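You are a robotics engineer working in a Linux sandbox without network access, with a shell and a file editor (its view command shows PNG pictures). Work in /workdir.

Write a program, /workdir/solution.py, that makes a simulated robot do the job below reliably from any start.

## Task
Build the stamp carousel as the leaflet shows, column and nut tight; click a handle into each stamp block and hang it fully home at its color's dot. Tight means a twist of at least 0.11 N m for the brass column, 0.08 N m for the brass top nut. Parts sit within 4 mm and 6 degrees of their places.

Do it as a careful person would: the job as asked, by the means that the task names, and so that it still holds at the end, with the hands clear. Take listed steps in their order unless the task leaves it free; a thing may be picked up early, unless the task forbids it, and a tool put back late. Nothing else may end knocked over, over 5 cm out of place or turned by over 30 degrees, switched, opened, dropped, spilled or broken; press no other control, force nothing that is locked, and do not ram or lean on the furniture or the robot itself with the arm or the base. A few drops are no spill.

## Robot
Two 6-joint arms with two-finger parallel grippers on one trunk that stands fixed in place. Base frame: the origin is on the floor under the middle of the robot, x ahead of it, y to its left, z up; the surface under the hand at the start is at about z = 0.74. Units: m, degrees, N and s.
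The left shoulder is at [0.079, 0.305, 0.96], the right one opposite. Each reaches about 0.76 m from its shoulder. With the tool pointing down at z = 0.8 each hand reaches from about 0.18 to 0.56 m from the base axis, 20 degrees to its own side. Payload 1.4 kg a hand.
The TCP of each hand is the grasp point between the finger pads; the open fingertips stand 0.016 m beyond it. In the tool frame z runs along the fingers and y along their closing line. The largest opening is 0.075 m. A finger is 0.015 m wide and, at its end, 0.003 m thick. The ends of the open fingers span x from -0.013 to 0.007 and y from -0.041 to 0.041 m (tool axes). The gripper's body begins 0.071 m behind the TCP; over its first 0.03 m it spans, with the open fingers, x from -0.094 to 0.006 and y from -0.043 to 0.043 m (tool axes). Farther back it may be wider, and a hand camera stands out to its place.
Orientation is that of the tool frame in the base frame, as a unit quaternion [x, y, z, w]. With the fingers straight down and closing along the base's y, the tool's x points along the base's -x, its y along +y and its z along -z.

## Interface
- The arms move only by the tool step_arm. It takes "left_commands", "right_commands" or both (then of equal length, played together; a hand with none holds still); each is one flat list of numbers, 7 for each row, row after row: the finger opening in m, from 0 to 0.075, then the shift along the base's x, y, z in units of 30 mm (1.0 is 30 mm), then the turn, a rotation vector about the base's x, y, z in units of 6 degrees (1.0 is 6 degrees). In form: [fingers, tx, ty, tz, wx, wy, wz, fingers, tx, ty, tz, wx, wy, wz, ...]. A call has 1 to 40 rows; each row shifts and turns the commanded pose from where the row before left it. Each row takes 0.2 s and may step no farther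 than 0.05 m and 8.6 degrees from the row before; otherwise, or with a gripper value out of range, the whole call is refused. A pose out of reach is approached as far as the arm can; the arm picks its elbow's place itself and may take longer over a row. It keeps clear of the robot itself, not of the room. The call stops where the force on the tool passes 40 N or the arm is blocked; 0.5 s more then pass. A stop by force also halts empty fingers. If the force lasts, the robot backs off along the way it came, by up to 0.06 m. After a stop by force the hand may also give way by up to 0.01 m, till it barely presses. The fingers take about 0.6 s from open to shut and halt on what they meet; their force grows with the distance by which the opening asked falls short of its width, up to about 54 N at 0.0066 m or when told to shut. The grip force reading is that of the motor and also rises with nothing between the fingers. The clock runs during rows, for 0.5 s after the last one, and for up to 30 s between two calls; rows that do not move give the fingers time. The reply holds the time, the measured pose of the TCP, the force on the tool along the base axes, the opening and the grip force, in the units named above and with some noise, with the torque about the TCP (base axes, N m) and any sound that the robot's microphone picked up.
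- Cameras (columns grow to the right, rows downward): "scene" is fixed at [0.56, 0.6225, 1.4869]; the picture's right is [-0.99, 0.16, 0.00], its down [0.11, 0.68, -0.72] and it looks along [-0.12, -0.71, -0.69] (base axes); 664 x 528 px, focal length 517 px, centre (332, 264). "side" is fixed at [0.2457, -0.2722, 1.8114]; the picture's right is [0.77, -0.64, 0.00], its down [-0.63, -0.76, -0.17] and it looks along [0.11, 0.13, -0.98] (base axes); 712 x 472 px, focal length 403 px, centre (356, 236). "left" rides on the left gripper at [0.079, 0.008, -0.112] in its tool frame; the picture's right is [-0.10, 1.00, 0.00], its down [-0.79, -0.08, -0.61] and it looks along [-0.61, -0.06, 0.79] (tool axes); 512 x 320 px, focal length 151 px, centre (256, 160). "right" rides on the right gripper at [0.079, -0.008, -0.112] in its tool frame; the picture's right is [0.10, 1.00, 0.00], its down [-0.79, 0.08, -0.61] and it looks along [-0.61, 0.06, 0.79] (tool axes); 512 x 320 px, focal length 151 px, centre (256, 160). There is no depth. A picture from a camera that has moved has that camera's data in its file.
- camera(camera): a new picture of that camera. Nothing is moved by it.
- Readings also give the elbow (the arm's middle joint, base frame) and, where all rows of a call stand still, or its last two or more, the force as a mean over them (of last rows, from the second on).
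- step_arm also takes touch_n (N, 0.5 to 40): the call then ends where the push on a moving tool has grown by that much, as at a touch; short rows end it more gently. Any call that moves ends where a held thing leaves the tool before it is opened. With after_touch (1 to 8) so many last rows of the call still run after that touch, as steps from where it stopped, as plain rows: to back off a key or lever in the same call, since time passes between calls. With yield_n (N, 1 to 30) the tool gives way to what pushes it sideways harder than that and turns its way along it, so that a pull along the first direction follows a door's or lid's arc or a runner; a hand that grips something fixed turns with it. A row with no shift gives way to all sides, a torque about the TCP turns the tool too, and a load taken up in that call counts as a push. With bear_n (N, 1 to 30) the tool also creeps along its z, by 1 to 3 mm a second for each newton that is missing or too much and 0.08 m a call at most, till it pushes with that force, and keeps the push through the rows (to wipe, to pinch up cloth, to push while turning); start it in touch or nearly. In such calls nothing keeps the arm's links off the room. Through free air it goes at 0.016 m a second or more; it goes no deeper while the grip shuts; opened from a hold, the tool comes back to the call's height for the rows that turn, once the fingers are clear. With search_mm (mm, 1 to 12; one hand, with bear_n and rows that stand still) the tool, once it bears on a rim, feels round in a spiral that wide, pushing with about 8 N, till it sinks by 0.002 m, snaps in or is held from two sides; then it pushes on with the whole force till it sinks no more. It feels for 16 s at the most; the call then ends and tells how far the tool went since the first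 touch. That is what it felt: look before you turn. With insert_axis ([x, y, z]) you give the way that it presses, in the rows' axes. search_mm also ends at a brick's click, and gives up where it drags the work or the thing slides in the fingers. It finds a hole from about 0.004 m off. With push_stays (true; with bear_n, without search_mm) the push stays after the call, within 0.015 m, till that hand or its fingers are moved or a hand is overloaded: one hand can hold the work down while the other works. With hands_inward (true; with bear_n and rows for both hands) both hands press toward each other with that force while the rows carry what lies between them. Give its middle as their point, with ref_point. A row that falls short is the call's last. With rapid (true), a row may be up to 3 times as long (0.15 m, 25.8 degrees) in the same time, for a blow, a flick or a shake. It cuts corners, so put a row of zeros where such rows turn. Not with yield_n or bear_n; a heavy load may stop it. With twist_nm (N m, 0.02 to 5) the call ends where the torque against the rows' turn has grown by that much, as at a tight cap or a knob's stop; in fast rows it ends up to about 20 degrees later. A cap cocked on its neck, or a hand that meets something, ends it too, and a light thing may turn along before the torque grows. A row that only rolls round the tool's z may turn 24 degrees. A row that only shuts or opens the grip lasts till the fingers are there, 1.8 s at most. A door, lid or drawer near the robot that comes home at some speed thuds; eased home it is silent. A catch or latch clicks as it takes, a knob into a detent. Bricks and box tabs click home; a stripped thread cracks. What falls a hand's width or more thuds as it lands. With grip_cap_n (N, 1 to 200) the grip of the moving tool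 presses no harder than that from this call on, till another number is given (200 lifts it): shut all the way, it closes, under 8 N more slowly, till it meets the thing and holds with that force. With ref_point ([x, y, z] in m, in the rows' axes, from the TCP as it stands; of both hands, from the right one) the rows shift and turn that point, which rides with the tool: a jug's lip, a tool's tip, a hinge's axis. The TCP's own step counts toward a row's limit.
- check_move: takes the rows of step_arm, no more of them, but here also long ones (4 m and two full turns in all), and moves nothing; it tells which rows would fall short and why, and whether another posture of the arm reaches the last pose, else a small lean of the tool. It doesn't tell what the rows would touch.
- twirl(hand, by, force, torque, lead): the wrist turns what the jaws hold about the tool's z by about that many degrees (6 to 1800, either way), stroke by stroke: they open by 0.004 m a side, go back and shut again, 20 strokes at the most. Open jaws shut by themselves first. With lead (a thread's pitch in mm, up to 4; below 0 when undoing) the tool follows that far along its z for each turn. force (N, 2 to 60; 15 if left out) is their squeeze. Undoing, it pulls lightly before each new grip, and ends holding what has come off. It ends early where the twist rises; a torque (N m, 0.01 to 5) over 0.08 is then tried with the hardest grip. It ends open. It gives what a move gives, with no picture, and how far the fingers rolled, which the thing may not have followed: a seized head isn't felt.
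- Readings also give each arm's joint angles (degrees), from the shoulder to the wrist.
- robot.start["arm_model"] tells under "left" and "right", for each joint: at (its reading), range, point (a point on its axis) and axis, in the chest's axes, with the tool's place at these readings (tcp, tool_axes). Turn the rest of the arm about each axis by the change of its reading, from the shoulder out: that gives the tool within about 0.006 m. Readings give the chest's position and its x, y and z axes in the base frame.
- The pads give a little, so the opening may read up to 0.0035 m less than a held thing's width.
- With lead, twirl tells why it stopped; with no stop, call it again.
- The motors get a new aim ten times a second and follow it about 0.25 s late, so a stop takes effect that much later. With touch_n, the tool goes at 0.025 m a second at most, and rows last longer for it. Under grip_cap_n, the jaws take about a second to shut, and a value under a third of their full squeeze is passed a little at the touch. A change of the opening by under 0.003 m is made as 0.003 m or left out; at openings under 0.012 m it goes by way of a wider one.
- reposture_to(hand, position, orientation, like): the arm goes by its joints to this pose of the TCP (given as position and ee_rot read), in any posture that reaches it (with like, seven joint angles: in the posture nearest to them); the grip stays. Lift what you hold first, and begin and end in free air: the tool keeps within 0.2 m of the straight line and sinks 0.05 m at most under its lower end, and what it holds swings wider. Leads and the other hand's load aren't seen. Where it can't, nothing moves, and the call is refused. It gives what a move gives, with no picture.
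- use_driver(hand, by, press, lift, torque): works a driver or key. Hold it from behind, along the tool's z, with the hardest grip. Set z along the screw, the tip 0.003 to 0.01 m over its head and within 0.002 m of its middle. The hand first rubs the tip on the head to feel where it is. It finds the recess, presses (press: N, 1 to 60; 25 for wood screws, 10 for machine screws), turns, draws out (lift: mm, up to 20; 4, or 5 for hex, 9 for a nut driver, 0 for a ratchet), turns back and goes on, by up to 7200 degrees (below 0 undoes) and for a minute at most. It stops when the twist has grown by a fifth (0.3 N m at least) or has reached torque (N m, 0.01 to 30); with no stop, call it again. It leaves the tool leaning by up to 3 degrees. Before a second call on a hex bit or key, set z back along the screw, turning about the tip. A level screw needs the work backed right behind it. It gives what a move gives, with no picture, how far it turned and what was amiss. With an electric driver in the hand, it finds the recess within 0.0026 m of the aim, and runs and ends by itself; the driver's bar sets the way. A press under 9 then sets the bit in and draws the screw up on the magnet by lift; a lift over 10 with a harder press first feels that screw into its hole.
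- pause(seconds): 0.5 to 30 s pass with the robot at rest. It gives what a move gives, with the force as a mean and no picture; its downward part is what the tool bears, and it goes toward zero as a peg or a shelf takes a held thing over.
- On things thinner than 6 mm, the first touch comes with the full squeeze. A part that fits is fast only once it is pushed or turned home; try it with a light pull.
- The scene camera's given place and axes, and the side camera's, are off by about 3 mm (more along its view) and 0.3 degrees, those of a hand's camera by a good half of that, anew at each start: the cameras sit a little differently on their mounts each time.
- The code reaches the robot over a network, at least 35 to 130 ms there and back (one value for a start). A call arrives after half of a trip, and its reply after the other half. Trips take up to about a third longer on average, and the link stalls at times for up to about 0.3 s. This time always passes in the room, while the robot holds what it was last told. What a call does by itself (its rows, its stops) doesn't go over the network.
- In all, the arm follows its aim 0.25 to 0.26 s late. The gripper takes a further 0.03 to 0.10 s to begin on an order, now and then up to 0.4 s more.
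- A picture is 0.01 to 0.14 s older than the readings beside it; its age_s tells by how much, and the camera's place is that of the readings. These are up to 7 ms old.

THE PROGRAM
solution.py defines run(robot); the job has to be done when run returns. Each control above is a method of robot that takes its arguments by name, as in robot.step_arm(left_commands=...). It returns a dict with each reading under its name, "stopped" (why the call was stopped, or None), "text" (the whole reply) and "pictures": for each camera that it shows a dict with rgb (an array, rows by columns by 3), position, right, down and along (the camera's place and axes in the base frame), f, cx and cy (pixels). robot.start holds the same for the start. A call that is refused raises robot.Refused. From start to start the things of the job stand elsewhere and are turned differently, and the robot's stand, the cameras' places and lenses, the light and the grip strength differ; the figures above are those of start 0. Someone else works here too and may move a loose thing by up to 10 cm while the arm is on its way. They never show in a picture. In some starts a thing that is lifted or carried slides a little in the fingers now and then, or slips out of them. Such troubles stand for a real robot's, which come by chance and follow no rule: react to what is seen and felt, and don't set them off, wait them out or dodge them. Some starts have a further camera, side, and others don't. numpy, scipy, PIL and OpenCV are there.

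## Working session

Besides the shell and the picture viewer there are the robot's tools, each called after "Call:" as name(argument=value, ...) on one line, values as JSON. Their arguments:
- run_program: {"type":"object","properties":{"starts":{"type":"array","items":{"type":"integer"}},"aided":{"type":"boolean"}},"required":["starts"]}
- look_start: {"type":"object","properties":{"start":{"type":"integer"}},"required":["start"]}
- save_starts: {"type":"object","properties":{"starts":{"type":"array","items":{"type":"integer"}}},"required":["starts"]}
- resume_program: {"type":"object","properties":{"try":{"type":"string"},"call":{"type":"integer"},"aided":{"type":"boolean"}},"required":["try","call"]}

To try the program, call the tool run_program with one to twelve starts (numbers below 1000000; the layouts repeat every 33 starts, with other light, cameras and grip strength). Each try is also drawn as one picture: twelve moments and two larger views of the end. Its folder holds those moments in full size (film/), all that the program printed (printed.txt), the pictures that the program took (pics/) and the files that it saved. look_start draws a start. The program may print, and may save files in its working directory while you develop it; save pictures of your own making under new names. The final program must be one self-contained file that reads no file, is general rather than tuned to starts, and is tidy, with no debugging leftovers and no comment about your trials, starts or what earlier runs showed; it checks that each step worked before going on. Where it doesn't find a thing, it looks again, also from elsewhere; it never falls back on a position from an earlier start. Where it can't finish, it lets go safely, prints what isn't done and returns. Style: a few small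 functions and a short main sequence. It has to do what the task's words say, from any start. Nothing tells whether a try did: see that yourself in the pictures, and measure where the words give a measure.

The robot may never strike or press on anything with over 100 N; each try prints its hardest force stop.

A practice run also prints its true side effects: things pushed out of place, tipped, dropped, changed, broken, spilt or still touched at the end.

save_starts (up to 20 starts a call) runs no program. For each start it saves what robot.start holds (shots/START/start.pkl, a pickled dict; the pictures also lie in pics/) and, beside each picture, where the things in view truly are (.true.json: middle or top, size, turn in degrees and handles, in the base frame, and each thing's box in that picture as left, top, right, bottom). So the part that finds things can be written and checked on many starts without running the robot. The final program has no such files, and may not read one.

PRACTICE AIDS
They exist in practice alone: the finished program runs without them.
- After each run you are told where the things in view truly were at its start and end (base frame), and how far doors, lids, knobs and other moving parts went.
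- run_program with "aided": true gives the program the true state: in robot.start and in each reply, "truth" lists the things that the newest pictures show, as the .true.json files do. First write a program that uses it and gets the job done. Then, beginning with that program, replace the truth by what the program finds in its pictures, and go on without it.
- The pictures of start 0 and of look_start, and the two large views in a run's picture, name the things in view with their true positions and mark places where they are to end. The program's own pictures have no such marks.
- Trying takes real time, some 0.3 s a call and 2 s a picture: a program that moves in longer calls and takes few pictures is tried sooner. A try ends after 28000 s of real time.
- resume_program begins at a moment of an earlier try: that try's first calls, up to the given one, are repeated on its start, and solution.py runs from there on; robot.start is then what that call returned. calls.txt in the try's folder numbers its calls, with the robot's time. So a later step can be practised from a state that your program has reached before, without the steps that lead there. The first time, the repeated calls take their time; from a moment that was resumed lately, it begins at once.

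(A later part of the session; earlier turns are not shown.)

```bash
cd /workdir; cat src/50_table.py src/60_plan.py
```

```text
# ---------------------------------------------------------------- the table, and keeping clear of what is on it

def patches(mask, size):
    """The convex hulls of a mask's large patches that are so many cells wide, the largest first."""
    wide = cv2.morphologyEx(np.uint8(mask), cv2.MORPH_OPEN, np.ones((size, size)))
    outlines = cv2.findContours(wide, cv2.RETR_EXTERNAL, cv2.CHAIN_APPROX_SIMPLE)[0]
    return [cv2.fillConvexPoly(np.zeros_like(wide), cv2.convexHull(outline), 1)
            for outline in sorted(outlines, key=cv2.contourArea, reverse=True) if cv2.contourArea(outline) > 400]


def distance_map(mask):
    return (cv2.distanceTransform(np.uint8(mask == 0), cv2.DIST_L2, 5) - 0.5) * CELL


def on_map(image, points, outside):
    return lookup(image, ((points[..., :2] - GRID[0, 0, :2]) / CELL)[..., ::-1], outside)


class Table:
    """The table's top, the cork rack on it, and large things that are no parts."""
    RACK = np.array([0.05, 0.0825, 0.015])      # its corner from the middle of its underside

    def __init__(self, views):
        self.bare = blur(material_map(views, GRID, 'wood') + material_map(views, GRID, 'cork'), 1) > 0.62
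        self.top = (patches(self.bare, 7) or [np.uint8(self.bare)])[0]
        self.edge, self.clutter = distance_map(1 - self.top), np.ones_like(self.top, np.float32)
        cork = material_map(views, GRID + UP * self.RACK, 'cork') * self.top
        place = GRID.reshape(-1, 3)[blur(cork, 9).argmax()]
        rim = np.array([[x, y, 0] for x, y in product(np.linspace(-1, 1, 15), repeat=2) if max(abs(x), abs(y)) == 1])
        inner, outer = [np.vstack([rim * (self.RACK + side * far) for far in (0.003, 0.008, 0.02)]) for side in (-1, 1)]
        placed = lambda x: nudged(frame(place), x @ np.diag([0.012, 0.02, 0, 0, 0, 0.5])[[0, 1, 5]])
        contrast = lambda poses: (on_map(cork, carry(poses, inner), 0.0) - on_map(cork, carry(poses, outer), 0.0)).sum(1)
        self.rack = placed(climb(lambda x: 5 * contrast(placed(x)), 3, 8))

    def note_clutter(self, parts):
        covered = (self.top > self.bare) & (self.rack_gap(GRID) > 0.02)
        for part in parts:
            covered &= norm((GRID - part.middle)[..., :2]) > part.shape.radius + 0.025
        self.clutter = distance_map(sum(patches(covered, 13), 0 * self.top))

    def rack_gap(self, points):
        return (np.abs(carry(inverse(self.rack), points)) - self.RACK).max(-1)

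    def gap(self, points):
        """How far points stay from the rack and the clutter."""
        return np.minimum(self.rack_gap(points), np.maximum(on_map(self.clutter, points, 1.0), points[..., 2] - TABLE - 0.3))


def others_than(rig, part):
    """Surface points of all parts but one."""
    return np.vstack([np.zeros((0, 3))] + [other.surface for other in rig.parts if other is not part])


def obstacles(arm):
    """Surface points of all that an arm must not touch on its way."""
    return np.vstack([others_than(arm.rig, arm.load), carry(arm.other.pose(), hand(arm.other.width).surface)])


def clearance(rig, solid, poses, cloud):
    """How far a solid stays from everything at each of these poses.  The flat table may be come nearer to."""
    surface = carry(poses, solid.surface)
    gaps = np.minimum(2.5 * (surface[..., 2] - TABLE), rig.table.gap(surface) if rig.table else 1.0)
    return np.minimum(gaps.min(-1), solid.gap(carry(inverse(poses), cloud)).min(-1, initial=1.0))


def free_room(rig, places, *without):
    """The radius of bare table round some places."""
    room = np.minimum(on_map(rig.table.edge, places, 0.0), rig.table.gap(places))
    for part in rig.parts:
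        if part not in without and not part.holder:
            room = np.minimum(room, cKDTree(part.surface[:, :2]).query(places[..., :2])[0])
    return room


def raised(arm, q, degrees):
    """Motor angles with the shoulder drawn back, which lifts the hand and, as far as can be, keeps its lean."""
    return np.clip(q + np.radians(degrees) * np.array([0, -1, 0, 1, 0, 0]), *(arm.chain.limits + [[0.04], [-0.04]]))


def through(corners):
    """Motor angles for rows that start and end gently and pass the given ones."""
    corners = np.array(corners)
    sizes = np.degrees(np.abs(np.diff(corners, axis=0))) / [4.5, 4.5, 5.5, 7, 7, 8]
    ends = np.r_[0, np.cumsum(sizes.max(1) + 1e-6)]
    along = ends[-1] * eased(int(0.9 * ends[-1]) + 4)
    return np.array([np.interp(along, ends, joint) for joint in corners.T]).T


def path_clearance(arm, path, cloud):
    tools = np.array([arm.pose(q) for q in path])
    gaps = np.minimum(clearance(arm.rig, hand(max(arm.opening, arm.width)), tools, cloud), body_gap(tools) + 0.025)
    if arm.load:
        gaps = np.minimum(gaps, clearance(arm.rig, arm.load.shape, tools @ arm.load.mount, cloud))
    return gaps


def travel(arm, goal):
    """Takes the hand to a pose, over whatever is in the way.  An idle other hand is parked first."""
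    if not arm.other.load and norm(spot(arm.other.pose()) - spot(arm.other.home)) > 0.03:
        swing_over(arm.other, arm.other.joints(arm.other.home))
    swing_over(arm, arm.joints(goal))


def swing_over(arm, goal):
    cloud, best = obstacles(arm), (-1.0, None)
    wanted = np.clip(0.8 * path_clearance(arm, [arm.q, goal], cloud).min(), 0.001, 0.025)
    for first, second in sorted(product((0, 6, 13, 22, 32), repeat=2), key=sum):
        path = through([arm.q, raised(arm, arm.q, first), raised(arm, goal, second), goal])
        gaps = path_clearance(arm, (path[1:] + path[:-1]) / 2, cloud)
        apart = np.minimum(np.abs(path - arm.q).max(1), np.abs(path - goal).max(1))[1:]
        spare = (gaps - np.interp(np.degrees(apart), [2, 9], [wanted, 0.028])).min()
        best = max(best, (spare, path), key=lambda entry: entry[0])
        if spare > 0:
            break
    if best[0] < -0.02:
        raise Trouble(f'the {arm.name} hand finds no free way')
    arm.follow(best[1])


# ---------------------------------------------------------------- choosing holds

ROLLS = spin(np.arange(0, 360, 15))
BACK = frame(-UP * 0.05)        # from where a hand closes in along its fingers
LIFT = UP * 0.04
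FROM_ABOVE, ACROSS = (0, 10, 20, 30, 40, 47, 53, -15, -30), (90, 75, 60, 45, 40, 105, 120, -90, -75, -60, -105, -120, -135)

# Where parts are held, in mm: from and to which height, how wide they are there, and the tilts of the hand.
KNOB, NECK, FERRULE = (41, 53, 24.6, FROM_ABOVE + ACROSS), (17, 26, 10, ACROSS), (8.5, 13, 16, ACROSS)
STATIONS = {
    'foot': [(22, 30, 7.2, FROM_ABOVE)], 'wheel': [(8, 22, 26, FROM_ABOVE)], 'nut': [(3, 15, 26, FROM_ABOVE + ACROSS)],
    'block': [(6, 20, 38, FROM_ABOVE + ACROSS)], 'column': [(92, 106, 8, FROM_ABOVE), (30, 44, 17.6, ACROSS), (60, 74, 17.2, ACROSS)],
    'handle': [KNOB, NECK, FERRULE], 'stamp': [(53, 65, 24.6, FROM_ABOVE + ACROSS), (6, 20, 38, ACROSS)]}


class Hold:
    """A way to hold a part: its axis lies between the pads, tilted from the fingers' direction."""

    def __init__(self, station, tilt, place, margin):
        low, high, self.width = np.array(station[:3]) / 1000
        self.tilt, self.height, self.opening = tilt, (low + high) / 2, min(self.width + 2 * margin, OPEN)
        self.mount = frame(place) @ pitch(180 + tilt) @ frame(-UP * self.height)
        x, _, z = carry(self.mount, UP * np.linspace(low, high, 9)[:, None]).T
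        depth = np.min([0.0175 - z, 0.004 - x, 0.75 * (x + 0.012) + 0.66 * (0.0175 - z)], 0)
        self.cost = 6 * (1 - np.clip(depth / 0.006, 0, 1).mean()) + 40 * norm(place - PAD) + 0.008 / margin


@lru_cache(maxsize=None)
def holds(kind):
    """The holds in which the fingers meet nothing of the part but its station, the best first."""
    found = []
    for station in STATIONS[kind.split()[-1]]:
        margins = (0.008, 0.004) if kind == 'handle' else (0.01,)
        for tilt, x, z, margin in product(station[3], (-0.001, -0.004, -0.008), (0.005, 0.008, 0.011, 0.014), margins):
            hold = Hold(station, tilt, np.array([x, 0, z]), margin)
            if hold.cost < 6.2 and hand(hold.width + 0.002).gap(carry(hold.mount, SHAPES[kind].surface)).min() > 0:
                found.append(hold)
    return sorted(found, key=lambda hold: hold.cost)


class Goal:
    """Poses that a part may take, each at a cost; the way that it comes there from; who may bring it, how tilted."""

    def __init__(self, poses, way=LIFT, costs=0.0, arms=None, tilt=180):
        self.poses, self.way, self.costs, self.arms, self.tilt = poses, way, costs, arms, tilt


def where(part):
    """The goal of taking a part up from where it is."""
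    return Goal(part.pose @ spin(bearing(part.pose[2, :3])) @ ROLLS)


def strain(arm, tools, way):
    """The cost of working at these poses: leaning, or near the end of a joint's range."""
    room = np.min([arm.room(poses) for poses in (tools, tools @ BACK, frame(way) @ tools)], 0)
    lean = angle(axis(tools), -UP)
    askew = angle(-tools[..., :3, 0] * [1, 1, 0], (spot(tools) - arm.chain.root) * [1, 1, 0])
    cramped = (np.maximum(15 - room, 0) / 8) ** 2 + 2.5 * np.maximum(4 - room, 0)
    return np.where(room > 0.5, cramped + (lean / 35) ** 2 + (askew / 120) ** 2, np.inf)


def crowding(gap):
    return np.inf if gap < -0.001 else (max(0.009 - gap, 0) / 0.004) ** 2 + 4000 * max(0.0015 - gap, 0)


def cheapest(bounds, extra, limit=np.inf):
    """The least of bounds[i] + extra(i, how much it may be) under a limit, and its i."""
    best = limit, None
    for i in np.argsort(bounds):
        if bounds[i] >= best[0] - 0.2:
            break
        cost = bounds[i] + extra(i, best[0] - bounds[i])
        if cost < best[0]:
            best = cost, i
    return best if best[1] is not None else (np.inf, None)


def work_clearance(arm, opening, tool, way, cloud):
    poses = np.array([tool, tool @ frame(spot(BACK) / 2), tool @ BACK, frame(way / 2) @ tool, frame(way) @ tool])
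    return clearance(arm.rig, hand(opening), poses, cloud[norm(cloud - spot(tool, -0.1)) < 0.27]).min()


def best_tool(arm, mount, opening, goal, cloud, limit=np.inf):
    """The cost and pose of the hand that has a part at its goal in the easiest way."""
    tools = goal.poses @ inverse(mount)
    above = carry(tools, hand(opening).corners)[..., 2].min(-1) > TABLE
    bounds = np.full(len(tools), np.inf)
    if above.any():
        bounds[above] = strain(arm, tools[above], goal.way)
    cost, i = cheapest(bounds + goal.costs, lambda i, _: crowding(work_clearance(arm, opening, tools[i], goal.way, cloud)), limit)
    return cost, None if i is None else tools[i]


def tool_for(arm, part, mount, opening, goal):
    tool = best_tool(arm, mount, opening, goal, others_than(arm.rig, part))[1]
    if tool is None:
        raise Trouble(f'the {arm.name} hand has no room to work with the {part.kind}')
    return tool


def best_hold(arm, part, goals, choice, limit):
    """The cost and hold with which an arm best has a part at all these goals."""
    choice = [hold for hold in choice if all(abs(hold.tilt) <= goal.tilt for goal in goals)]
    if not choice or any(arm not in (goal.arms or arm.rig.arms) for goal in goals):
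        return np.inf, None
    cloud = others_than(arm.rig, part)
    tools = goals[0].poses @ inverse(np.array([hold.mount for hold in choice]))[:, None]
    least = strain(arm, tools, goals[0].way).min(1) + sum(np.min(goal.costs) for goal in goals)

    def extra(i, spare):
        total = -least[i]
        for goal in goals:
            if total < spare:
                total += best_tool(arm, choice[i].mount, choice[i].opening, goal, cloud, spare - total)[0]
        return total
    cost, i = cheapest([hold.cost for hold in choice] + least, extra, limit)
    return cost, None if i is None else choice[i]


def route(rig, part, goal):
    """The cheapest way for a part to its goal: its cost, and the arms with their holds in turn."""
    choice, best = holds(part.kind), (30.0, [])
    for arm in sorted(rig.arms, key=lambda arm: norm(part.middle - arm.chain.root)):
        cost, hold = best_hold(arm, part, [where(part), goal], choice, best[0])
        if hold:
            best = cost, [(arm, hold)]
    low = [hold for hold in choice if hold.height < 0.4 * part.shape.height and abs(hold.tilt) > 55]
    high = [hold for hold in choice if hold.height > 0.75 * part.shape.height and abs(hold.tilt) < 25]
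    for arm in rig.arms if low and high else ():
        first, giving = best_hold(arm, part, [where(part)], low, best[0])
        second, taking = best_hold(arm.other, part, [goal], high, best[0] - first)
        if taking and giving:
            best = first + second, [(arm, giving), (arm.other, taking)]
    return best


def meeting(part, hold):
    """Poses for the hand that holds a part and for the other one to take it over, low above the table."""
    giver, taker, count = part.holder, part.holder.other, 20000
    places = RANDOM.uniform([0.25, -0.3, TABLE + 0.04], [0.6, 0.3, TABLE + 0.22], (count, 3))
    poses = frame(places, Rotation.random(count, random_state=RANDOM).as_matrix()) @ frame(-UP * part.shape.middle)
    gives = poses @ inverse(part.mount)
    takes = poses @ spin(RANDOM.uniform(0, 360, count)) @ inverse(hold.mount)
    risk = 15 * (places[:, 2] - TABLE) + 30 * np.maximum(0.12 - on_map(giver.rig.table.edge, places, 0.0), 0)
    cloud = others_than(giver.rig, part)
    giving = hand(giver.width + 0.02)

    def extra(i, _):
        room = min(work_clearance(giver, giver.width + 0.02, gives[i], 0 * UP, cloud),
                   work_clearance(taker, hold.opening, takes[i], 0 * UP, cloud),
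                   clearance(giver.rig, part.shape, poses[i], cloud))
        between = work_clearance(taker, hold.opening, takes[i], 0 * UP, carry(gives[i], giving.surface))
        return crowding(room / 3) + crowding(between / 1.5)
    i = cheapest(strain(giver, gives, 0 * UP) + strain(taker, takes, 0 * UP) + risk, extra)[1]
    if i is None:
        raise Trouble('the hands find no place to meet')
    return gives[i], takes[i]


def free_places(rig, part, dislike):
    """The goal of resting a part on bare table, at places that are disliked the least."""
    places = GRID[::2, ::2].reshape(-1, 3)
    size = max(part.shape.radius, part.shape.height * 0.7 * (part.shape.rests[0][1] > 0))
    spare = free_room(rig, places, part) - size
    if rig.site is not None and part.kind != 'foot':
        spare = np.minimum(spare, norm(places - rig.site) - SITE_ROOM - 0.01)
    costs = np.where(spare > 0.008, dislike(places) + 40 * np.maximum(0.04 - spare, 0), np.inf)
    best = np.argsort(costs)[RANDOM.integers(0, 1 + RANDOM.integers(0, 250, 240))]
    makeshift = (np.arange(240) % 4 == 0) * (len(part.shape.rests) > 1)
    height, tilt = np.array(part.shape.rests)[makeshift * 1].T
    poses = frame(places[best] + np.outer(height / 1000, UP)) @ spin(RANDOM.uniform(0, 360, 240)) @ pitch(tilt)
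    poses = poses @ ROLLS[RANDOM.integers(0, 24, 240)] @ frame(-UP * part.shape.middle)
    return Goal(poses, costs=costs[best] - min(costs.min(), 99) + 12 * makeshift)


def remoteness(arms, places):
    """How awkward places are for these arms."""
    spans = np.array([norm((places - arm.chain.root)[..., :2]) for arm in arms])
    return (np.maximum(spans - 0.43, 0) ** 2 + np.maximum(0.3 - spans, 0) ** 2).sum(0) / 0.06 ** 2


def detour(rig, part, goal, arms):
    """The cost of getting a part to its goal by way of a place handy for these arms, the route there, and that place."""
    nearer = free_places(rig, part, partial(remoteness, arms))
    (cost, steps), before = route(rig, part, nearer), part.pose
    if not steps:
        return np.inf, [], None
    arm, hold = steps[-1]
    part.pose = tool_for(arm, part, hold.mount, hold.opening, nearer) @ hold.mount
    onward, nearer, part.pose = route(rig, part, goal)[0], where(part), before
    return cost + onward, steps, nearer
```

```bash
cd /workdir; cat src/70_skills.py
```

```text
# ---------------------------------------------------------------- looking at parts

OUTLOOKS = [([0.31, 0.30, 0.91], (0, 15, 0)), ([0.50, 0.33, 0.90], (35, 22, 0)),
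            ([0.50, 0.08, 0.90], (-15, 28, -25)), ([0.33, 0.05, 0.90], (-70, 10, -40))]       # for the left hand


def look_round(arm, stray):
    """Pictures of the table from several sides, each from up to so far off the usual place."""
    views = []
    for place, (yaw, lean, toward) in OUTLOOKS:
        tool = frame(np.multiply(place, [1, arm.sign, 1]), attitude(yaw * arm.sign, lean, toward * arm.sign))
        q = arm.joints(tool) + stray * RANDOM.uniform(-1, 1, 6) * [1, 0, 0, 0, 1, 3]
        free = [q for q in [raised(arm, q, up) for up in (0, 5, 10, 20)] if path_clearance(arm, [q], obstacles(arm)) > 0.03]
        if free:
            travel(arm, arm.pose(free[0]))
            views.append(arm.look())
    swing_over(arm, arm.joints(arm.home))
    return views


def survey(rig):
    """Looks over the table with all cameras, and searches for the parts that are not where they were."""
    first = rig.table is None
    park(rig)
    if first:
        rig.scene()
    views = [view for arm in rig.arms for view in look_round(arm, 0.0 if first else 0.15)]
    if first:
        rig.calibration.freeze(views)
    views.append(rig.scene())
    rig.table = rig.table or Table(views)
    for part in [part for part in rig.parts if not part.built and not part.holder]:
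        if not measured(rig, part, views, 0.55):
            rig.parts.remove(part)
    for kind in SHAPES:
        count = rig.stock.count(kind) - len(parts(rig, kind))
        rig.parts += search(kind, count, views, rig.table.top, rig.parts) if count else []
    if first:
        rig.table.note_clutter(rig.parts)
    return views


def parts(rig, kind):
    return [part for part in rig.parts if part.kind == kind]


def the(rig, kind):
    if not parts(rig, kind):
        raise Trouble(f'the {kind} is not to be seen')
    return parts(rig, kind)[0]


def gripped(part):
    """The freedom of a part between the pads."""
    tool = part.holder.pose()
    shifts, turns = tool[:3, :3].T * [[0.002], [0.001], [0.0012]], tool[:3, :3].T * [[0.008], [0.035], [0.008]]
    return np.block([[shifts, 0 * shifts], [np.cross(turns, part.middle - carry(tool, PAD[None])), turns]])


def measured(rig, part, views, least=0.3):
    """Fits a part's pose to new pictures; tells whether they bear it out.  All that is built moves with what carries it."""
    before, others = part.pose, [other for other in rig.parts if other is not part]
    for view in views if part.holder and part.shape.material == 'brass' else []:
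        view.shares['brass'] = cv2.add(view.shares['brass'], view.shares['walnut'])     # it mirrors the hand's shade
    freedom = gripped(part) if part.holder else np.diag([0.003, 0.003, 0.0002, 0, 0, 0.15]) if part.built else resting(part.shape)
    masked, turned = sights(views, sample(part), others), before @ ROLLS
    start = turned[agreement(part.shape, turned, masked).argmax()] if part.shape.dots and part.built else before
    pose, part.score = fit(part.shape, start, masked, freedom)
    if part.score > least:
        part.pose = pose
        for other in others if part.sure else []:
            if other.built:
                other.pose = pose @ inverse(before) @ other.pose
    return part.score > least


def measure(rig, part, views):
    if not measured(rig, part, views, 0.15 if part.holder or part.built else 0.3):
        raise Trouble(f'the {part.kind} is not where it should be')


# ---------------------------------------------------------------- taking parts up and putting them down

WEIGHT = {'foot': 11.5, 'column': 2.1, 'wheel': 1.0, 'nut': 0.8}


def park(rig):
    for arm in sorted(rig.arms, key=lambda arm: bool(arm.load)):
        if norm(spot(arm.pose()) - spot(arm.home)) > 0.03:
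            swing_over(arm, arm.joints(arm.home))


def reach(arm, tool, within=0.001, tip=PAD, step=0.01):
    """Moves straight to a pose and makes sure that the pads, or the tip of an upright load, are there."""
    arm.line(tool, step)
    if not arm.settle(tool, within, tip, axis(tool) if tip is PAD else UP):
        raise Trouble(f'something is in the way of the {arm.name} hand')


def close(arm, width):
    arm.grip(0)
    if not -0.004 < arm.width - width < 0.002:
        raise Trouble(f'the {arm.name} hand missed its hold')


def grasp(arm, part, hold, tool, looks=True):
    """Closes the hand on a part, measuring it twice on the way."""
    mount, arm.hold, arm.opening = inverse(tool) @ part.pose, hold, hold.opening
    travel(arm, tool @ BACK)
    for share, within in ((0.5, 0.003), (0, 0.001)):
        if looks:
            measure(arm.rig, part, [eye.look() for eye in (arm, part.holder) if eye])
        reach(arm, part.pose @ inverse(mount) @ frame(spot(BACK) * share), within, step=0.007)
    close(arm, hold.width)
    part.pass_to(arm)
    across, lengthwise = spot(part.mount, hold.height) * [0, 1, 0], axis(part.mount)
    part.mount = nudged(part.mount, np.r_[-across, rotvec(swing(lengthwise, lengthwise * [1, 0, 1]))], hold.height)


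def back_off(arm, way):
    """Moves the hand along a way, as far as the arm allows."""
    poses = [frame(way * share) @ arm.pose() for share in (1, 0.7, 0.4)]
    for pose in [pose for pose in poses if arm.room(pose) > -3][:1]:
        arm.line(pose, 0.01)


def withdraw(arm):
    """Opens the hand and draws it back along its fingers."""
    arm.press(0 * UP)
    if arm.load:
        arm.load.pass_to(None)
    arm.grip(max(arm.hold.opening, arm.opening))
    back_off(arm, spot(arm.pose() @ BACK) - spot(arm.pose()))


def lift(arm):
    lifted = frame(LIFT) @ arm.pose()
    arm.press(UP * WEIGHT.get(arm.load.kind, 0.0))
    arm.line(lifted, 0.008)
    measure(arm.rig, arm.load, [arm.look()])


def pick(arm, part, hold):
    grasp(arm, part, hold, tool_for(arm, part, hold.mount, hold.opening, where(part)))
    lift(arm)


def hand_over(part, hold):
    giver = part.holder
    gives, takes = meeting(part, hold)
    travel(giver, gives)
    grasp(giver.other, part, hold, giver.pose() @ inverse(gives) @ takes)
    withdraw(giver)
    giver.other.press(UP * WEIGHT.get(part.kind, 0.0))


def take(part, steps):
    """Follows a route; returns the arm that then holds the part."""
    if not steps:
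        raise Trouble(f'no hand can take the {part.kind} where it belongs')
    pick(steps[0][0], part, steps[0][1])
    if steps[1:]:
        hand_over(part, steps[1][1])
    return part.holder


def ease(arm, goal):
    """What it costs to have the held part at a goal."""
    suits = arm in (goal.arms or arm.rig.arms) and abs(arm.hold.tilt) <= goal.tilt
    return best_tool(arm, arm.load.mount, arm.hold.opening, goal, others_than(arm.rig, arm.load))[0] if suits else np.inf


def empty_hands(rig):
    for arm in rig.arms:
        if arm.load:
            put(arm, free_places(rig, arm.load, partial(remoteness, [arm])))


def fetch(rig, part, goal):
    """Gets a part into a hand that can bring it to a goal, if need be by way of a handier place."""
    if part.holder and ease(part.holder, goal) < 9:
        return part.holder
    empty_hands(rig)
    cost, steps = route(rig, part, goal)
    if cost > 9:
        detours = [detour(rig, part, goal, arms) for arms in (rig.arms, [rig.left], [rig.right])]
        total, first_steps, nearer = min(detours, key=lambda entry: entry[0])
        if total < cost or first_steps and not steps:
            put(take(part, first_steps), nearer)
            steps = route(rig, part, goal)[1]
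    return take(part, steps)


def bring(arm, goal):
    """Carries the held part to where its way to the goal begins; returns the part's pose at the goal."""
    part = arm.load
    tool = tool_for(arm, part, part.mount, arm.hold.opening, goal)
    travel(arm, frame(goal.way) @ tool)
    return tool @ part.mount


def put(arm, goal):
    """Sets the held part down on the table."""
    part, pose = arm.load, bring(arm, goal)
    measure(arm.rig, part, [arm.look()])
    reach(arm, frame(UP * 0.006) @ pose @ inverse(part.mount), 0.003)
    arm.line(frame(-UP * 0.001) @ pose @ inverse(part.mount), 0.003)
    shift = (part.middle - spot(pose, part.shape.middle)) * [1, 1, 0]
    withdraw(arm)
    part.pose = frame(shift) @ pose
    measure(arm.rig, part, [arm.look()])


def move(rig, part, goal):
    put(fetch(rig, part, goal), goal)


# ---------------------------------------------------------------- fitting parts together

TIGHT = 0.2     # N m on the wrist at rest, well over its friction and over what is asked for
OFFSETS = np.array([[x, y, 0] for x, y in product(np.linspace(-0.006, 0.006, 31), repeat=2)])


def on_top(part, height, **demands):
    """The goal of standing on a part's axis."""
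    return Goal(frame(spot(part.pose, height)) @ ROLLS, UP * 0.025, **demands)


def peck(arm, tool, carrying):
    """Sets the held part down from just above a pose of the hand, and presses lightly."""
    if norm(arm.push - carrying):
        arm.follow(arm.straight(frame(UP * 0.002) @ arm.pose()), carrying)
        arm.line(frame(UP * (spot(tool) - spot(arm.pose()) + 0.004)) @ arm.pose(), 0.004)
    reach(arm, frame(UP * 0.0035) @ tool, 0.0007, spot(arm.load.mount), 0.004)
    arm.line(frame(-UP * 0.002) @ tool, 0.002)
    arm.press(carrying - 4.5 * UP)


def likeliest(landings, sunk, expected):
    """The offset at which a part most likely goes in, after it did or did not at others."""
    near = lambda points: np.exp(-(norm((OFFSETS[:, None] - points)[..., :2]) / 0.0012) ** 4)
    prior = (1 + (norm(OFFSETS - expected) / 0.003) ** 2) ** -3
    return OFFSETS[(near(OFFSETS) @ (prior * np.where(sunk, near(landings) + 0.003, 1 - 0.9 * near(landings)).prod(1))).argmax()]


def seat(arm, base, height, depth):
    """Sets the held part on the peg or hole of a base, trying round about until it sinks in by so much."""
    part, carrying = arm.load, arm.push
    axes = bring(arm, on_top(base, height))[:3, :3]
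    back_off(arm, -0.015 * unit(arm.pose()[:3, 0] * [1, 1, 0]))      # out of the camera's sight of the base
    view = arm.look()
    if part.kind != 'nut':      # the dark wheel is mirrored in its rim
        measure(arm.rig, part, [view])
    if part.kind != 'wheel':        # it hides what it goes on
        measure(arm.rig, base, [view])
    hole = spot(base.pose, height)
    tool = frame(hole, axes) @ inverse(part.mount)
    reach(arm, frame(UP * 0.012) @ tool, 0.002, spot(part.mount))
    landings, offset, sight = np.zeros((0, 3)), 0 * UP, (hole - view.eye) / (hole - view.eye)[2] - UP
    for _ in range(14):
        peck(arm, frame(offset) @ tool, carrying)
        landings = np.vstack([landings, spot(part.pose) - hole])
        note('   peck', mm(offset), mm(landings[-1]), arm.force)
        rim = max(landings[:, 2].max(), -0.003)
        sunk = landings[:, 2] < max(rim - 0.55 * depth, -0.0055)
        if sunk[-1]:
            return
        offset = likeliest(landings, sunk, rim * sight) + UP * rim      # an error of depth lies along the line of sight
    raise Trouble(f'the {part.kind} does not go in')


def upright(centre, yaws):
    """Poses of a hand that points straight down with its pads at a point."""
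    return frame(centre) @ spin(yaws) @ frame(-DOWN @ PAD, DOWN)


def roll(arm, start, centre, degrees, **options):
    """Turns the hand from a pose round the vertical through a point; returns why it stopped short."""
    turns = spin(degrees * eased(int(abs(degrees) / 8) + 4))
    return arm.play(arm.rows([arm.joints(tool) for tool in frame(centre) @ turns @ frame(-centre) @ start]), **options)


def stroke_ends(arm, centre):
    """The yaws between which an upright hand can turn clockwise round a point."""
    yaws = bearing(centre - arm.chain.root) + np.arange(110, -111, -5)
    free = yaws[arm.room(upright(centre, yaws)) > 3]
    if len(free) < 12:
        raise Trouble(f'the {arm.name} hand has no room to turn')
    return free[0], free[-1]


def yaw_of(arm):
    ahead = bearing(spot(arm.pose()) - arm.chain.root)
    return ahead + (bearing(-arm.pose()[:3, 0]) - ahead + 180) % 360 - 180


def stroke(arm, centre, first, last):
    """Grips what stands at a centre and turns it clockwise; tells whether it was tight from the outset."""
    reach(arm, upright(centre, first), 0.0015)
    close(arm, 0.0255)
    roll(arm, upright(centre, first), centre, -10)
    tight = arm.torque[2] > TIGHT
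    show(arm, 'test')
    if not tight:
        roll(arm, upright(centre, first - 10), centre, last - first + 10, twist_nm=0.3)
        show(arm, 'stroke')
    arm.grip(0.05)
    return tight


def tighten(arm, part, base, home, grip, turns):
    """Screws a seated part down by about so many turns to its home height on a base, gripping it at a height."""
    rig, centre = arm.rig, spot(base.pose, home + grip)
    first, last = stroke_ends(arm, centre)
    part.built = True
    if arm.load:
        part.turned = max(yaw_of(arm) - last, 0)
        roll(arm, arm.pose(), centre, -part.turned)
        withdraw(arm)
    part.pose, arm.opening = frame(spot(base.pose, home + 0.004)), 0.05
    travel(arm, upright(centre, yaw_of(arm).clip(last, first)) @ frame(spot(BACK) * 0.7))
    measure(rig, base, [arm.look()])
    tight = False
    while not tight and part.turned < 360 * (turns + 4):
        centre = spot(base.pose, home + grip + 0.005 * max(1 - part.turned / 360 / turns, 0))
        roll(arm, upright(at_height(centre, spot(arm.pose(), PAD[2])[2]), yaw_of(arm)), centre, first - yaw_of(arm))
        tight = stroke(arm, centre, first, last) and part.turned > 180 * turns
        part.turned += max(first - yaw_of(arm), 30)
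    withdraw(arm)
    part.pose = frame(spot(base.pose, home))
    if not tight:
        raise Trouble(f'the {part.kind} does not get tight')
    part.sure = True
    measured(rig, base, [arm.look()])
```

```bash
cd /workdir; cat src/80_job.py src/85_main.py; echo ------; cat dev/harness.py dev/trace.py dev/e14.py; echo -----; cat dev/fake.py
```

```text
# ---------------------------------------------------------------- the job

HOME = 0.055        # from the wheel's axis to a stamp that is home in its slot
SITE_ROOM = 0.125       # kept clear round the carousel's axis


def choose_site(rig):
    """The arm that is to turn the screws, and a place for the carousel where it can do that from straight above."""
    foot = the(rig, 'foot')
    places = np.vstack([spot(foot.pose), GRID[::2, ::2].reshape(-1, 3)])
    edge, gap = on_map(rig.table.edge, places, 0.0), rig.table.gap(places)
    costs = 40 * np.maximum(0.11 - edge, 0) + 30 * np.maximum(0.2 - gap, 0) + 99 * ((edge < 0.07) | (gap < 0.08))
    costs[0] -= 2
    for part in rig.parts:
        if part is not foot:
            costs += (norm((places - part.middle)[:, :2]) < SITE_ROOM) * (1 if 'block' in part.kind else 3)
    spans = np.array([norm((places - arm.chain.root)[:, :2]) for arm in rig.arms])
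    costs = costs + ((spans - 0.38) / 0.04) ** 2 + 99 * (spans > 0.425) + ((spans[::-1] - 0.56) / 0.04) ** 2
    side, index = np.unravel_index(costs.argmin(), costs.shape)
    return rig.arms[side], at_height(places[index], TABLE)


def stand_foot(rig):
    rig.builder, rig.site = choose_site(rig)
    foot = the(rig, 'foot')
    for part in rig.parts:
        if part is not foot and norm((part.middle - rig.site)[:2]) < SITE_ROOM:
            move(rig, part, free_places(rig, part, partial(remoteness, [rig.builder] if 'block' in part.kind else rig.arms)))
    if norm((foot.middle - rig.site)[:2]) > 0.005:
        move(rig, foot, Goal(frame(rig.site) @ ROLLS))
    foot.pose, foot.built, foot.sure = frame(at_height(foot.middle, TABLE)), True, True


def screw_on(rig, kind, base, top, sink, home, grip, turns):
    """Sets a part on the thread that ends at a height over a base, and tightens it."""
    part = the(rig, kind)
    if not part.built:
        seat(fetch(rig, part, on_top(base, top, arms=[rig.builder], tilt=0)), base, top, sink)
    tighten(rig.builder, part, base, home, grip, turns)


def fit_column(rig):
    screw_on(rig, 'column', the(rig, 'foot'), top=0.03, sink=0.005, home=0.02, grip=0.083, turns=4)


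def fit_wheel(rig):
    """Threads the wheel on the spindle's tip, from where it slides down once it is let go."""
    wheel, column = the(rig, 'wheel'), the(rig, 'column')
    seat(fetch(rig, wheel, on_top(column, 0.117, tilt=35)), column, 0.117, 0.008)
    arm, yaw = wheel.holder, spin(bearing(wheel.pose[:3, 0]))
    withdraw(arm)
    wheel.pose, wheel.built = frame(spot(column.pose, 0.0845)) @ yaw, True
    wheel.sure = measured(rig, wheel, [arm.look()], 0.5)
    if not wheel.sure:
        wheel.pose, wheel.built = frame(spot(column.pose, 0.108)) @ yaw, False
        raise Trouble('the wheel does not slide down')


def fit_nut(rig):
    screw_on(rig, 'nut', the(rig, 'wheel'), top=0.0325, sink=0.003, home=0.0235, grip=0.0125, turns=6)


def join(rig, block, handle):
    """Notes that a block and the handle in the hand have become a stamp."""
    arm, stamp = handle.holder, Part(block.kind.replace('block', 'stamp'), handle.pose @ frame(-UP * 0.012))
    handle.pass_to(None)
    stamp.pass_to(arm)
    rig.parts = [part for part in rig.parts if part not in (block, handle)] + [stamp]
    rig.stock.remove('handle')
    rig.stock[rig.stock.index(block.kind)] = stamp.kind


def easiest_handle(rig, goal):
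    """The cost of bringing a handle to a goal, and that handle."""
    costs = [(ease(handle.holder, goal) - 9 if handle.holder else route(rig, handle, goal)[0], handle)
             for handle in parts(rig, 'handle') or [the(rig, 'handle')]]
    return min(costs, key=lambda entry: entry[0])


def click_handle(colour, rig):
    block = the(rig, f'{colour} block')
    socket = lambda: on_top(block, 0.021, tilt=10)
    cost, handle = easiest_handle(rig, socket())
    remote = min(remoteness([arm], block.middle) for arm in rig.arms) > 2
    if remote or cost > 8 or block.holder or angle(axis(block.pose), UP) > 20:
        move(rig, block, free_places(rig, block, partial(remoteness, rig.arms)))
        cost, handle = easiest_handle(rig, socket())
    arm, rig.heard = fetch(rig, handle, socket()), ''
    seat(arm, block, 0.021, 0.0075)
    for force in (20, 28):
        arm.press(-force * UP)
        show(arm, 'pressed')
        if 'snap' in rig.heard:
            arm.press(0 * UP)
            return join(rig, block, handle)
    raise Trouble(f'the handle does not click into the {colour} block')


def slot(wheel, colour, radius, over=0.0):
    """Where a stamp's bottom is in or before its slot, with its knob so far over the wheel."""
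    return carry(wheel.pose, [level(SLOT[colour]) * radius + UP * (over - 0.0465)])[0]


def slot_goal(wheel, colour):
    return Goal(frame(slot(wheel, colour, HOME, 0.005)) @ ROLLS, slot(wheel, colour, HOME + 0.05) - slot(wheel, colour, HOME))


def offer(rig, stamp, colour):
    """Brings a stamp to the mouth of its slot."""
    wheel = the(rig, 'wheel')
    if stamp.holder and spot(stamp.pose)[2] < TABLE + 0.01:
        (lift if ease(stamp.holder, slot_goal(wheel, colour)) < 4 else withdraw)(stamp.holder)
    arm = fetch(rig, stamp, slot_goal(wheel, colour))
    axes = bring(arm, slot_goal(wheel, colour))[:3, :3]
    for radius in (0.09, 0.078):
        views = [arm.look(), rig.scene()]
        measure(rig, stamp, views)
        measure(rig, wheel, views)
        reach(arm, frame(slot(wheel, colour, radius, 0.006), axes) @ inverse(stamp.mount), 0.0015, spot(stamp.mount, 0.04))
    stamp.built = True


def retake(rig, stamp):
    """Takes hold of a stamp that hangs in its slot."""
    hanging, choice = Goal(stamp.pose @ ROLLS, UP * 0.005), [hold for hold in holds(stamp.kind) if hold.height > 0.05]
    (_, hold), arm = min(((best_hold(arm, stamp, [hanging], choice, 30), arm) for arm in rig.arms), key=lambda entry: entry[0][0])
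    if not hold:
        raise Trouble(f'no hand can take the {stamp.kind}')
    grasp(arm, stamp, hold, tool_for(arm, stamp, hold.mount, hold.opening, hanging), looks=False)


def check_hanging(rig, stamp, colour, views):
    """Sees by its knob whether a stamp is home, and whether it hangs in the wheel at all."""
    wheel = the(rig, 'wheel')
    home = slot(wheel, colour, HOME)
    knob = Part('knob', frame(home))
    masked = sights(views, sample(knob), [part for part in rig.parts if part not in (stamp, wheel)])
    places = frame([slot(wheel, colour, radius) for radius in np.arange(HOME, 0.075, 0.002)])
    start = places[agreement(knob.shape, places, masked).argmax()]
    stamp.pose, score = fit(knob.shape, start, masked, np.diag([0.002, 0.002, 0.0002, 0, 0, 0])[:3])
    stamp.built, stamp.sure = score > 0.2, score > 0.2 and norm((spot(stamp.pose) - home)[:2]) < 0.0035
    note('   hanging', colour, '%.2f' % score, mm(spot(stamp.pose) - home), 'r %.1f' % (1000 * norm((stamp.middle - wheel.middle)[:2])))


def hang_stamp(colour, rig):
    stamp, wheel = the(rig, f'{colour} stamp'), the(rig, 'wheel')
    place = partial(slot, wheel, colour)
    retake(rig, stamp) if stamp.built else offer(rig, stamp, colour)
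    arm = stamp.holder
    arm.line(frame(place(HOME - 0.001, 0.005) - spot(stamp.pose)) @ arm.pose(), 0.003)
    arm.press(3 * unit(place(0) - place(1)))
    arm.line(frame(UP * (place(HOME, 0.001) - spot(stamp.pose))) @ arm.pose(), 0.002)
    show(arm, 'down r %.1f z %.1f' % (1000 * norm((stamp.middle - wheel.middle)[:2]), 1000 * (spot(stamp.pose) - place(HOME))[2]))
    withdraw(arm)
    views = [arm.look(), rig.scene()]
    measure(rig, wheel, views)
    check_hanging(rig, stamp, colour, views)
    if not stamp.sure:
        raise Trouble(f'the {colour} stamp is not home')


def check_stamps(rig):
    """Looks at the finished carousel, and hangs again what is not home."""
    views = survey(rig)
    measure(rig, the(rig, 'wheel'), views)
    for colour in COLOURS:
        check_hanging(rig, the(rig, f'{colour} stamp'), colour, views)
    for colour in COLOURS:
        if not the(rig, f'{colour} stamp').sure:
            hang_stamp(colour, rig)


# ---------------------------------------------------------------- the main sequence

def free_hands(rig):
    """After a mishap: eases off, lifts what is still held and not built in, and draws the other hands back."""
    for arm in rig.arms:
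        arm.press(0 * UP)
        if arm.load and (arm.load.built or abs(arm.width - arm.hold.width + 0.001) > 0.006):
            arm.load.pass_to(None)
        if arm.load:
            back_off(arm, LIFT)
        elif arm.hold and norm(spot(arm.pose()) - spot(arm.home)) > 0.03:
            withdraw(arm)


def attempt(rig, step):
    """Carries out a step; after a mishap it looks over the table and tries again."""
    for tries_left in range(3, -1, -1):
        try:
            if tries_left < 3:
                free_hands(rig)
                survey(rig)
            return step(rig)
        except Trouble as trouble:
            print('trouble:', trouble); note('TROUBLE', trouble)
    raise Trouble('it did not work in four tries')


def steps():
    yield 'look over the table', survey
    yield 'stand the foot in a free place', stand_foot
    yield 'screw the column on', fit_column
    yield 'put the wheel on', fit_wheel
    yield 'screw the nut on', fit_nut
    for colour in ('orange', 'red', 'purple', 'blue', 'green', 'yellow'):
        yield f'click a handle into the {colour} block', partial(click_handle, colour)
        yield f'hang the {colour} stamp', partial(hang_stamp, colour)
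    yield 'check the stamps', check_stamps
------

# ================================================================ development harness
import pickle, time, os, sys, traceback, zlib
np.set_printoptions(precision=4, suppress=True, linewidth=170)
LOG = []
class Spy:
    def __init__(s, robot):
        s.r = robot; s.start = robot.start; s.Refused = robot.Refused; s.last = robot.start; s.n = 0; s.truth = robot.start.get('truth')
        s.file = None if isinstance(robot, Fake) else open('log.pkl', 'wb'); s.keep('start', {}, robot.start)
    def keep(s, *entry):
        if s.file: pickle.dump(entry, s.file); s.file.flush()
    def __getattr__(s, name):
        if name.startswith('_') or name == 'r': raise AttributeError(name)
        def f(**k):
            r = getattr(s.r, name)(**k); s.n += 1
            if 'left_position' in r: s.last = r
            if r.get('truth'): s.truth = r['truth']
            s.keep(name, k, r); return r
        return f
class Fake:
    Refused = Exception
    def __init__(s, start): s.start = start
def note(*a):
    with open('notes.txt', 'a') as f: print(*a, file=f)
def show(arm, tag=''):
    T = arm.pose(); L = arm.rig.robot.last; h = arm.name
    note(f"#{arm.rig.robot.n} t={L['time_s']:.0f} {tag} {h[0]}", np.round(spot(T)*1000, 1), 'lean %.0f yaw %.0f' % (angle(axis(T), -UP), bearing(-T[:3, 0])), 'F', L[h+'_ft_force'], 'Tz', L[h+'_ft_torque'][2], 'w', L[h+'_grip_width'], (L['stopped'] or '')[:50], arm.rig.heard[-30:])
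def truths(rig, name, cams=('scene',)):
    out = []
    for c in cams:
        r = rig.robot.camera(camera=c)
        out += [t for t in r['truth'] if name in t['name'] and t not in out]
    return out
def tshow(rig, name, cams=('scene',)):
    ts = truths(rig, name, cams)
    for t in ts: note('   TRUE', t['name'], t['centre'], 'yaw', t['yaw'], 'tilt', t['tilt'], t['foot_top_z'])
    return ts
def flatten(o, memo):
    """own objects -> plain data"""
    if id(o) in memo: return ('@ref', memo[id(o)])
    if isinstance(o, Spy): return ('@spy',)
    if isinstance(o, Shape): return ('@shape', [k for k in SHAPES if SHAPES[k] is o][0])
    if type(o).__module__ == __name__ and hasattr(o, '__dict__'):
        k = memo[id(o)] = len(memo)
        return ('@obj', k, type(o).__name__, {a: flatten(v, memo) for a, v in o.__dict__.items()})
    if type(o) in (list, tuple, set): return ('@seq', type(o).__name__, [flatten(v, memo) for v in o])
    if type(o) is dict: return ('@dict', {a: flatten(v, memo) for a, v in o.items()})
    return ('@val', o)
def unflatten(d, memo, spy):
    if d[0] == '@ref': return memo[d[1]]
    if d[0] == '@spy': return spy
    if d[0] == '@shape': return SHAPES[d[1]]
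    if d[0] == '@obj':
        o = memo[d[1]] = object.__new__(globals()[d[2]])
        for a, v in d[3].items(): o.__dict__[a] = unflatten(v, memo, spy)
        return o
    if d[0] == '@seq': return {'list': list, 'tuple': tuple, 'set': set}[d[1]](unflatten(v, memo, spy) for v in d[2])
    if d[0] == '@dict': return {a: unflatten(v, memo, spy) for a, v in d[1].items()}
    return d[1]
def checkpoint(rig, name, extra=None):
    open(f'cp_{name}.pkl', 'wb').write(zlib.compress(pickle.dumps((flatten((rig, extra), {}), rig.robot.n, rig.robot.last)), 1)); note('CHECKPOINT', name, 'call', rig.robot.n)
def restore(robot, path):
    d, n, last = pickle.loads(zlib.decompress(open(path, 'rb').read())); spy = Spy(robot); spy.n = n; spy.last = last
    return unflatten(d, {}, spy)

# ---- tracing
def traced(name, after=None):
    f = globals()[name]
    def g(*a, **k):
        rig = next((x if isinstance(x, Rig) else x.rig if isinstance(x, Arm) else x.holder.rig for x in a if isinstance(x, (Rig, Arm)) or isinstance(x, Part) and x.holder), None)
        t = time.process_time(); head = f"#{rig.robot.n} t={rig.robot.last['time_s']:.0f} {name} " + ' '.join(x.name[0].upper() if isinstance(x, Arm) else x.kind for x in a if isinstance(x, (Arm, Part)))
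        if not after: note(head)
        r = f(*a, **k)
        if after: note('  ' + head, after(r, *a, **k), '(%.1fs)' % (time.process_time() - t))
        return r
    globals()[name] = g
def mm(v): return '[' + ' '.join('%.1f' % (x * 1000) for x in v) + ']'
def holdstr(h): return 's%.0f tilt%d at%s o%.0f c%.1f' % (h.height * 1000, h.tilt, mm(spot(h.mount, h.height)[::2]), h.opening * 1000, h.cost)
def nearest_truth(rig, part):
    c = spot(part.pose, part.shape.height / 2); key = part.kind.replace(' block', ' stamp')
    if 'stamp' in part.kind: c = spot(part.pose, 0.0105)
    ts = [t for t in rig.robot.truth or [] if key in t['name']]
    if not ts: return ''
    t = min(ts, key=lambda t: norm(np.array(t['centre']) - c))
    return 'true-' + mm(c - t['centre']) + ' tilt %.1f/%d' % (angle(axis(part.pose), UP), t['tilt'])
_measured = measured
def measured(rig, part, views, least=0.3):
    t = time.process_time(); before = part.pose; r = _measured(rig, part, views, least); d = part.middle - spot(before, part.shape.middle)
    s = 'sc %.2f d%s r%.1f ' % (part.score, mm(d), np.degrees(norm(rotvec(part.pose @ inverse(before)))))
    if part.holder: s += 'in hand %s a%s ' % (mm(spot(part.mount, part.holder.hold.height)), np.round(axis(part.mount), 2))
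    else: s += 'at ' + mm(spot(part.pose)) + ' '
    note(f'  #{rig.robot.n} meas {part.kind}', s + nearest_truth(rig, part), '' if r else 'FAILED'); return r
traced('route', lambda r, *a: 'cost %.1f ' % r[0] + ' | '.join(arm.name[0].upper() + ' ' + holdstr(h) for arm, h in r[1]))
for _n in ('pick', 'hand_over', 'put', 'seat', 'survey', 'move'): traced(_n)
def snap(rig, name):
    checkpoint(rig, name)
def run(robot):
    try: experiment(robot)
    except Exception: traceback.print_exc(limit=-3, file=sys.stdout); note(traceback.format_exc())
def experiment(robot):
    rig=Rig(Spy(robot)); whole=abs(robot.start['left_position'][0]-0.3081)<0.002
    for i,(name,step) in enumerate(steps()):
        if not whole and i and 'click' not in name: continue
        note('=====',name,'call',rig.robot.n,'t',rig.robot.last['time_s'])
        if not whole and i==5: rig.builder,rig.site=choose_site(rig)
        attempt(rig,step); snap(rig,str(i))
        if not whole and i:
            arm=[a for a in rig.arms if a.load][0]; lift(arm); tshow(rig,name.split()[-2]); empty_hands(rig)
    park(rig)
-----
"""kinematic stand-in: python dev/fake.py N...  (planner + control flow only)"""
exec(open("/workdir/dev/lib.py").read())
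import builtins
VERB=os.environ.get('V')
def note(*a):
    if VERB: print(*a)
def show(*a): pass
def mm(v): return str(np.round(np.array(v)*1000,1))
def holdstr(h): return 's%.0f t%d o%.0f c%.1f' % (h.height * 1000, h.tilt, h.opening * 1000, h.cost)
SLACK=SLACK*1e-3; STIFFNESS=STIFFNESS*1e3
class Kin:
    Refused=KeyError
    def __init__(s,start): s.start=start; s.state={k:v for k,v in start.items() if k!='pictures'}; s.t=0; s.n=0; s.strokes=0; s.worst=(1,'')
    def step_arm(s,**k):
        s.n+=1; stopped=None
        for arm in s.rig.arms:
            if arm.name+'_commands' not in k: continue
            rows=np.reshape(k[arm.name+'_commands'],(-1,7)); T=arm.chain.pose(arm.q); s.t+=0.2*len(rows)+0.6
            for r in rows:
                T=nudged(T,np.r_[r[1:4]*.03,np.radians(r[4:]*6)]); q=arm.chain.solve(T)
                if np.isnan(q).any() or (q<arm.chain.limits[0]).any() or (q>arm.chain.limits[1]).any(): print('   OUT OF RANGE',arm.name,s.step,np.degrees(q).round(0)); break
            if 'twist_nm' in k:
                s.strokes+=1
                if s.strokes>=4: stopped='the torque grew'
            j=np.zeros(7); j[JOINTS]=np.degrees(q); n=arm.name
            s.state.update({n+'_joint angles':j,n+'_position':spot(T),n+'_ee_rot':Rotation.from_matrix(T[:3,:3]).as_quat(),n+'_grip_width':rows[-1,0] if rows[-1,0]>0 else s.w})
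        return dict(s.state,stopped=stopped,text='heard: snap')
def look(arm):
    class V: eye=carry(arm.pose(),np.array([[.079,0,-.112]]))[0]
    return V
Arm.look=look; Rig.scene=lambda s:None
def measured(rig,part,views,least=0): return True
def survey(rig): park(rig)
_close=close
def close(arm,w): arm.rig.robot.w=w; _close(arm,w)
def peck(arm,tool,carrying): arm.line(frame(-UP*0.008)@tool); arm.rig.robot.strokes=0; arm.rig.robot.t+=12
_route=route
def route(rig,part,goal):
    t=time.process_time(); r=_route(rig,part,goal); note('    route',part.kind,part.middle.round(2),'%.1f'%r[0],' | '.join(a.name[0].upper()+' '+holdstr(h) for a,h in r[1]),'%.1fs'%(time.process_time()-t)); COST[id(r[1])]=r[0]; return r
COST={}; _take=take
def take(part,steps):
    OUT.append(part.kind.split()[0][:3]+('S' if 'stamp' in part.kind else '')+':'+''.join(a.name[0].upper() for a,h in steps)+'%.0f'%COST[id(steps)]); return _take(part,steps)
def world(n):
    st=start(n); k=Kin(st); rig=k.rig=Rig(k); rig.calibration.state[:]=0
    if os.path.exists(f'/workdir/tmp/w{n}.pkl') and n!=7:
        d,P=pickle.load(open(f'/workdir/tmp/w{n}.pkl','rb')); rig.table=object.__new__(Table); rig.table.__dict__=d; rig.parts=[Part(k,p) for k,p,s in P]
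    else:
        rig.parts=[Part(p.kind,p.pose) for p in tparts(n,[t for t in truth(n) if 'rack' not in t['name']])]
        V=[View(st['pictures'][c]) for c in ('scene','side') if c in st['pictures']]; rig.table=tb=Table(V); tb.bare|=GRID[...,0]<0.6; tb.note_clutter(rig.parts)
    return rig
for n in map(int,sys.argv[1:]):
    rig=world(n); OUT=[]; t=time.process_time()
    for name,step in steps():
        rig.robot.step=name; note(name)
        try: step(rig)
        except Trouble as e:
            OUT.append(f'**{name}: {e}**')
            if 'stamp' not in name and 'handle' not in name: break
            for a in rig.arms:
                if a.load: a.load.pass_to(None)
    print(n,rig.builder and rig.builder.name[0],np.round(rig.site,2)[:2],'t%.0f'%rig.robot.t,'cpu%.0f'%(time.process_time()-t),*OUT,flush=True)
```

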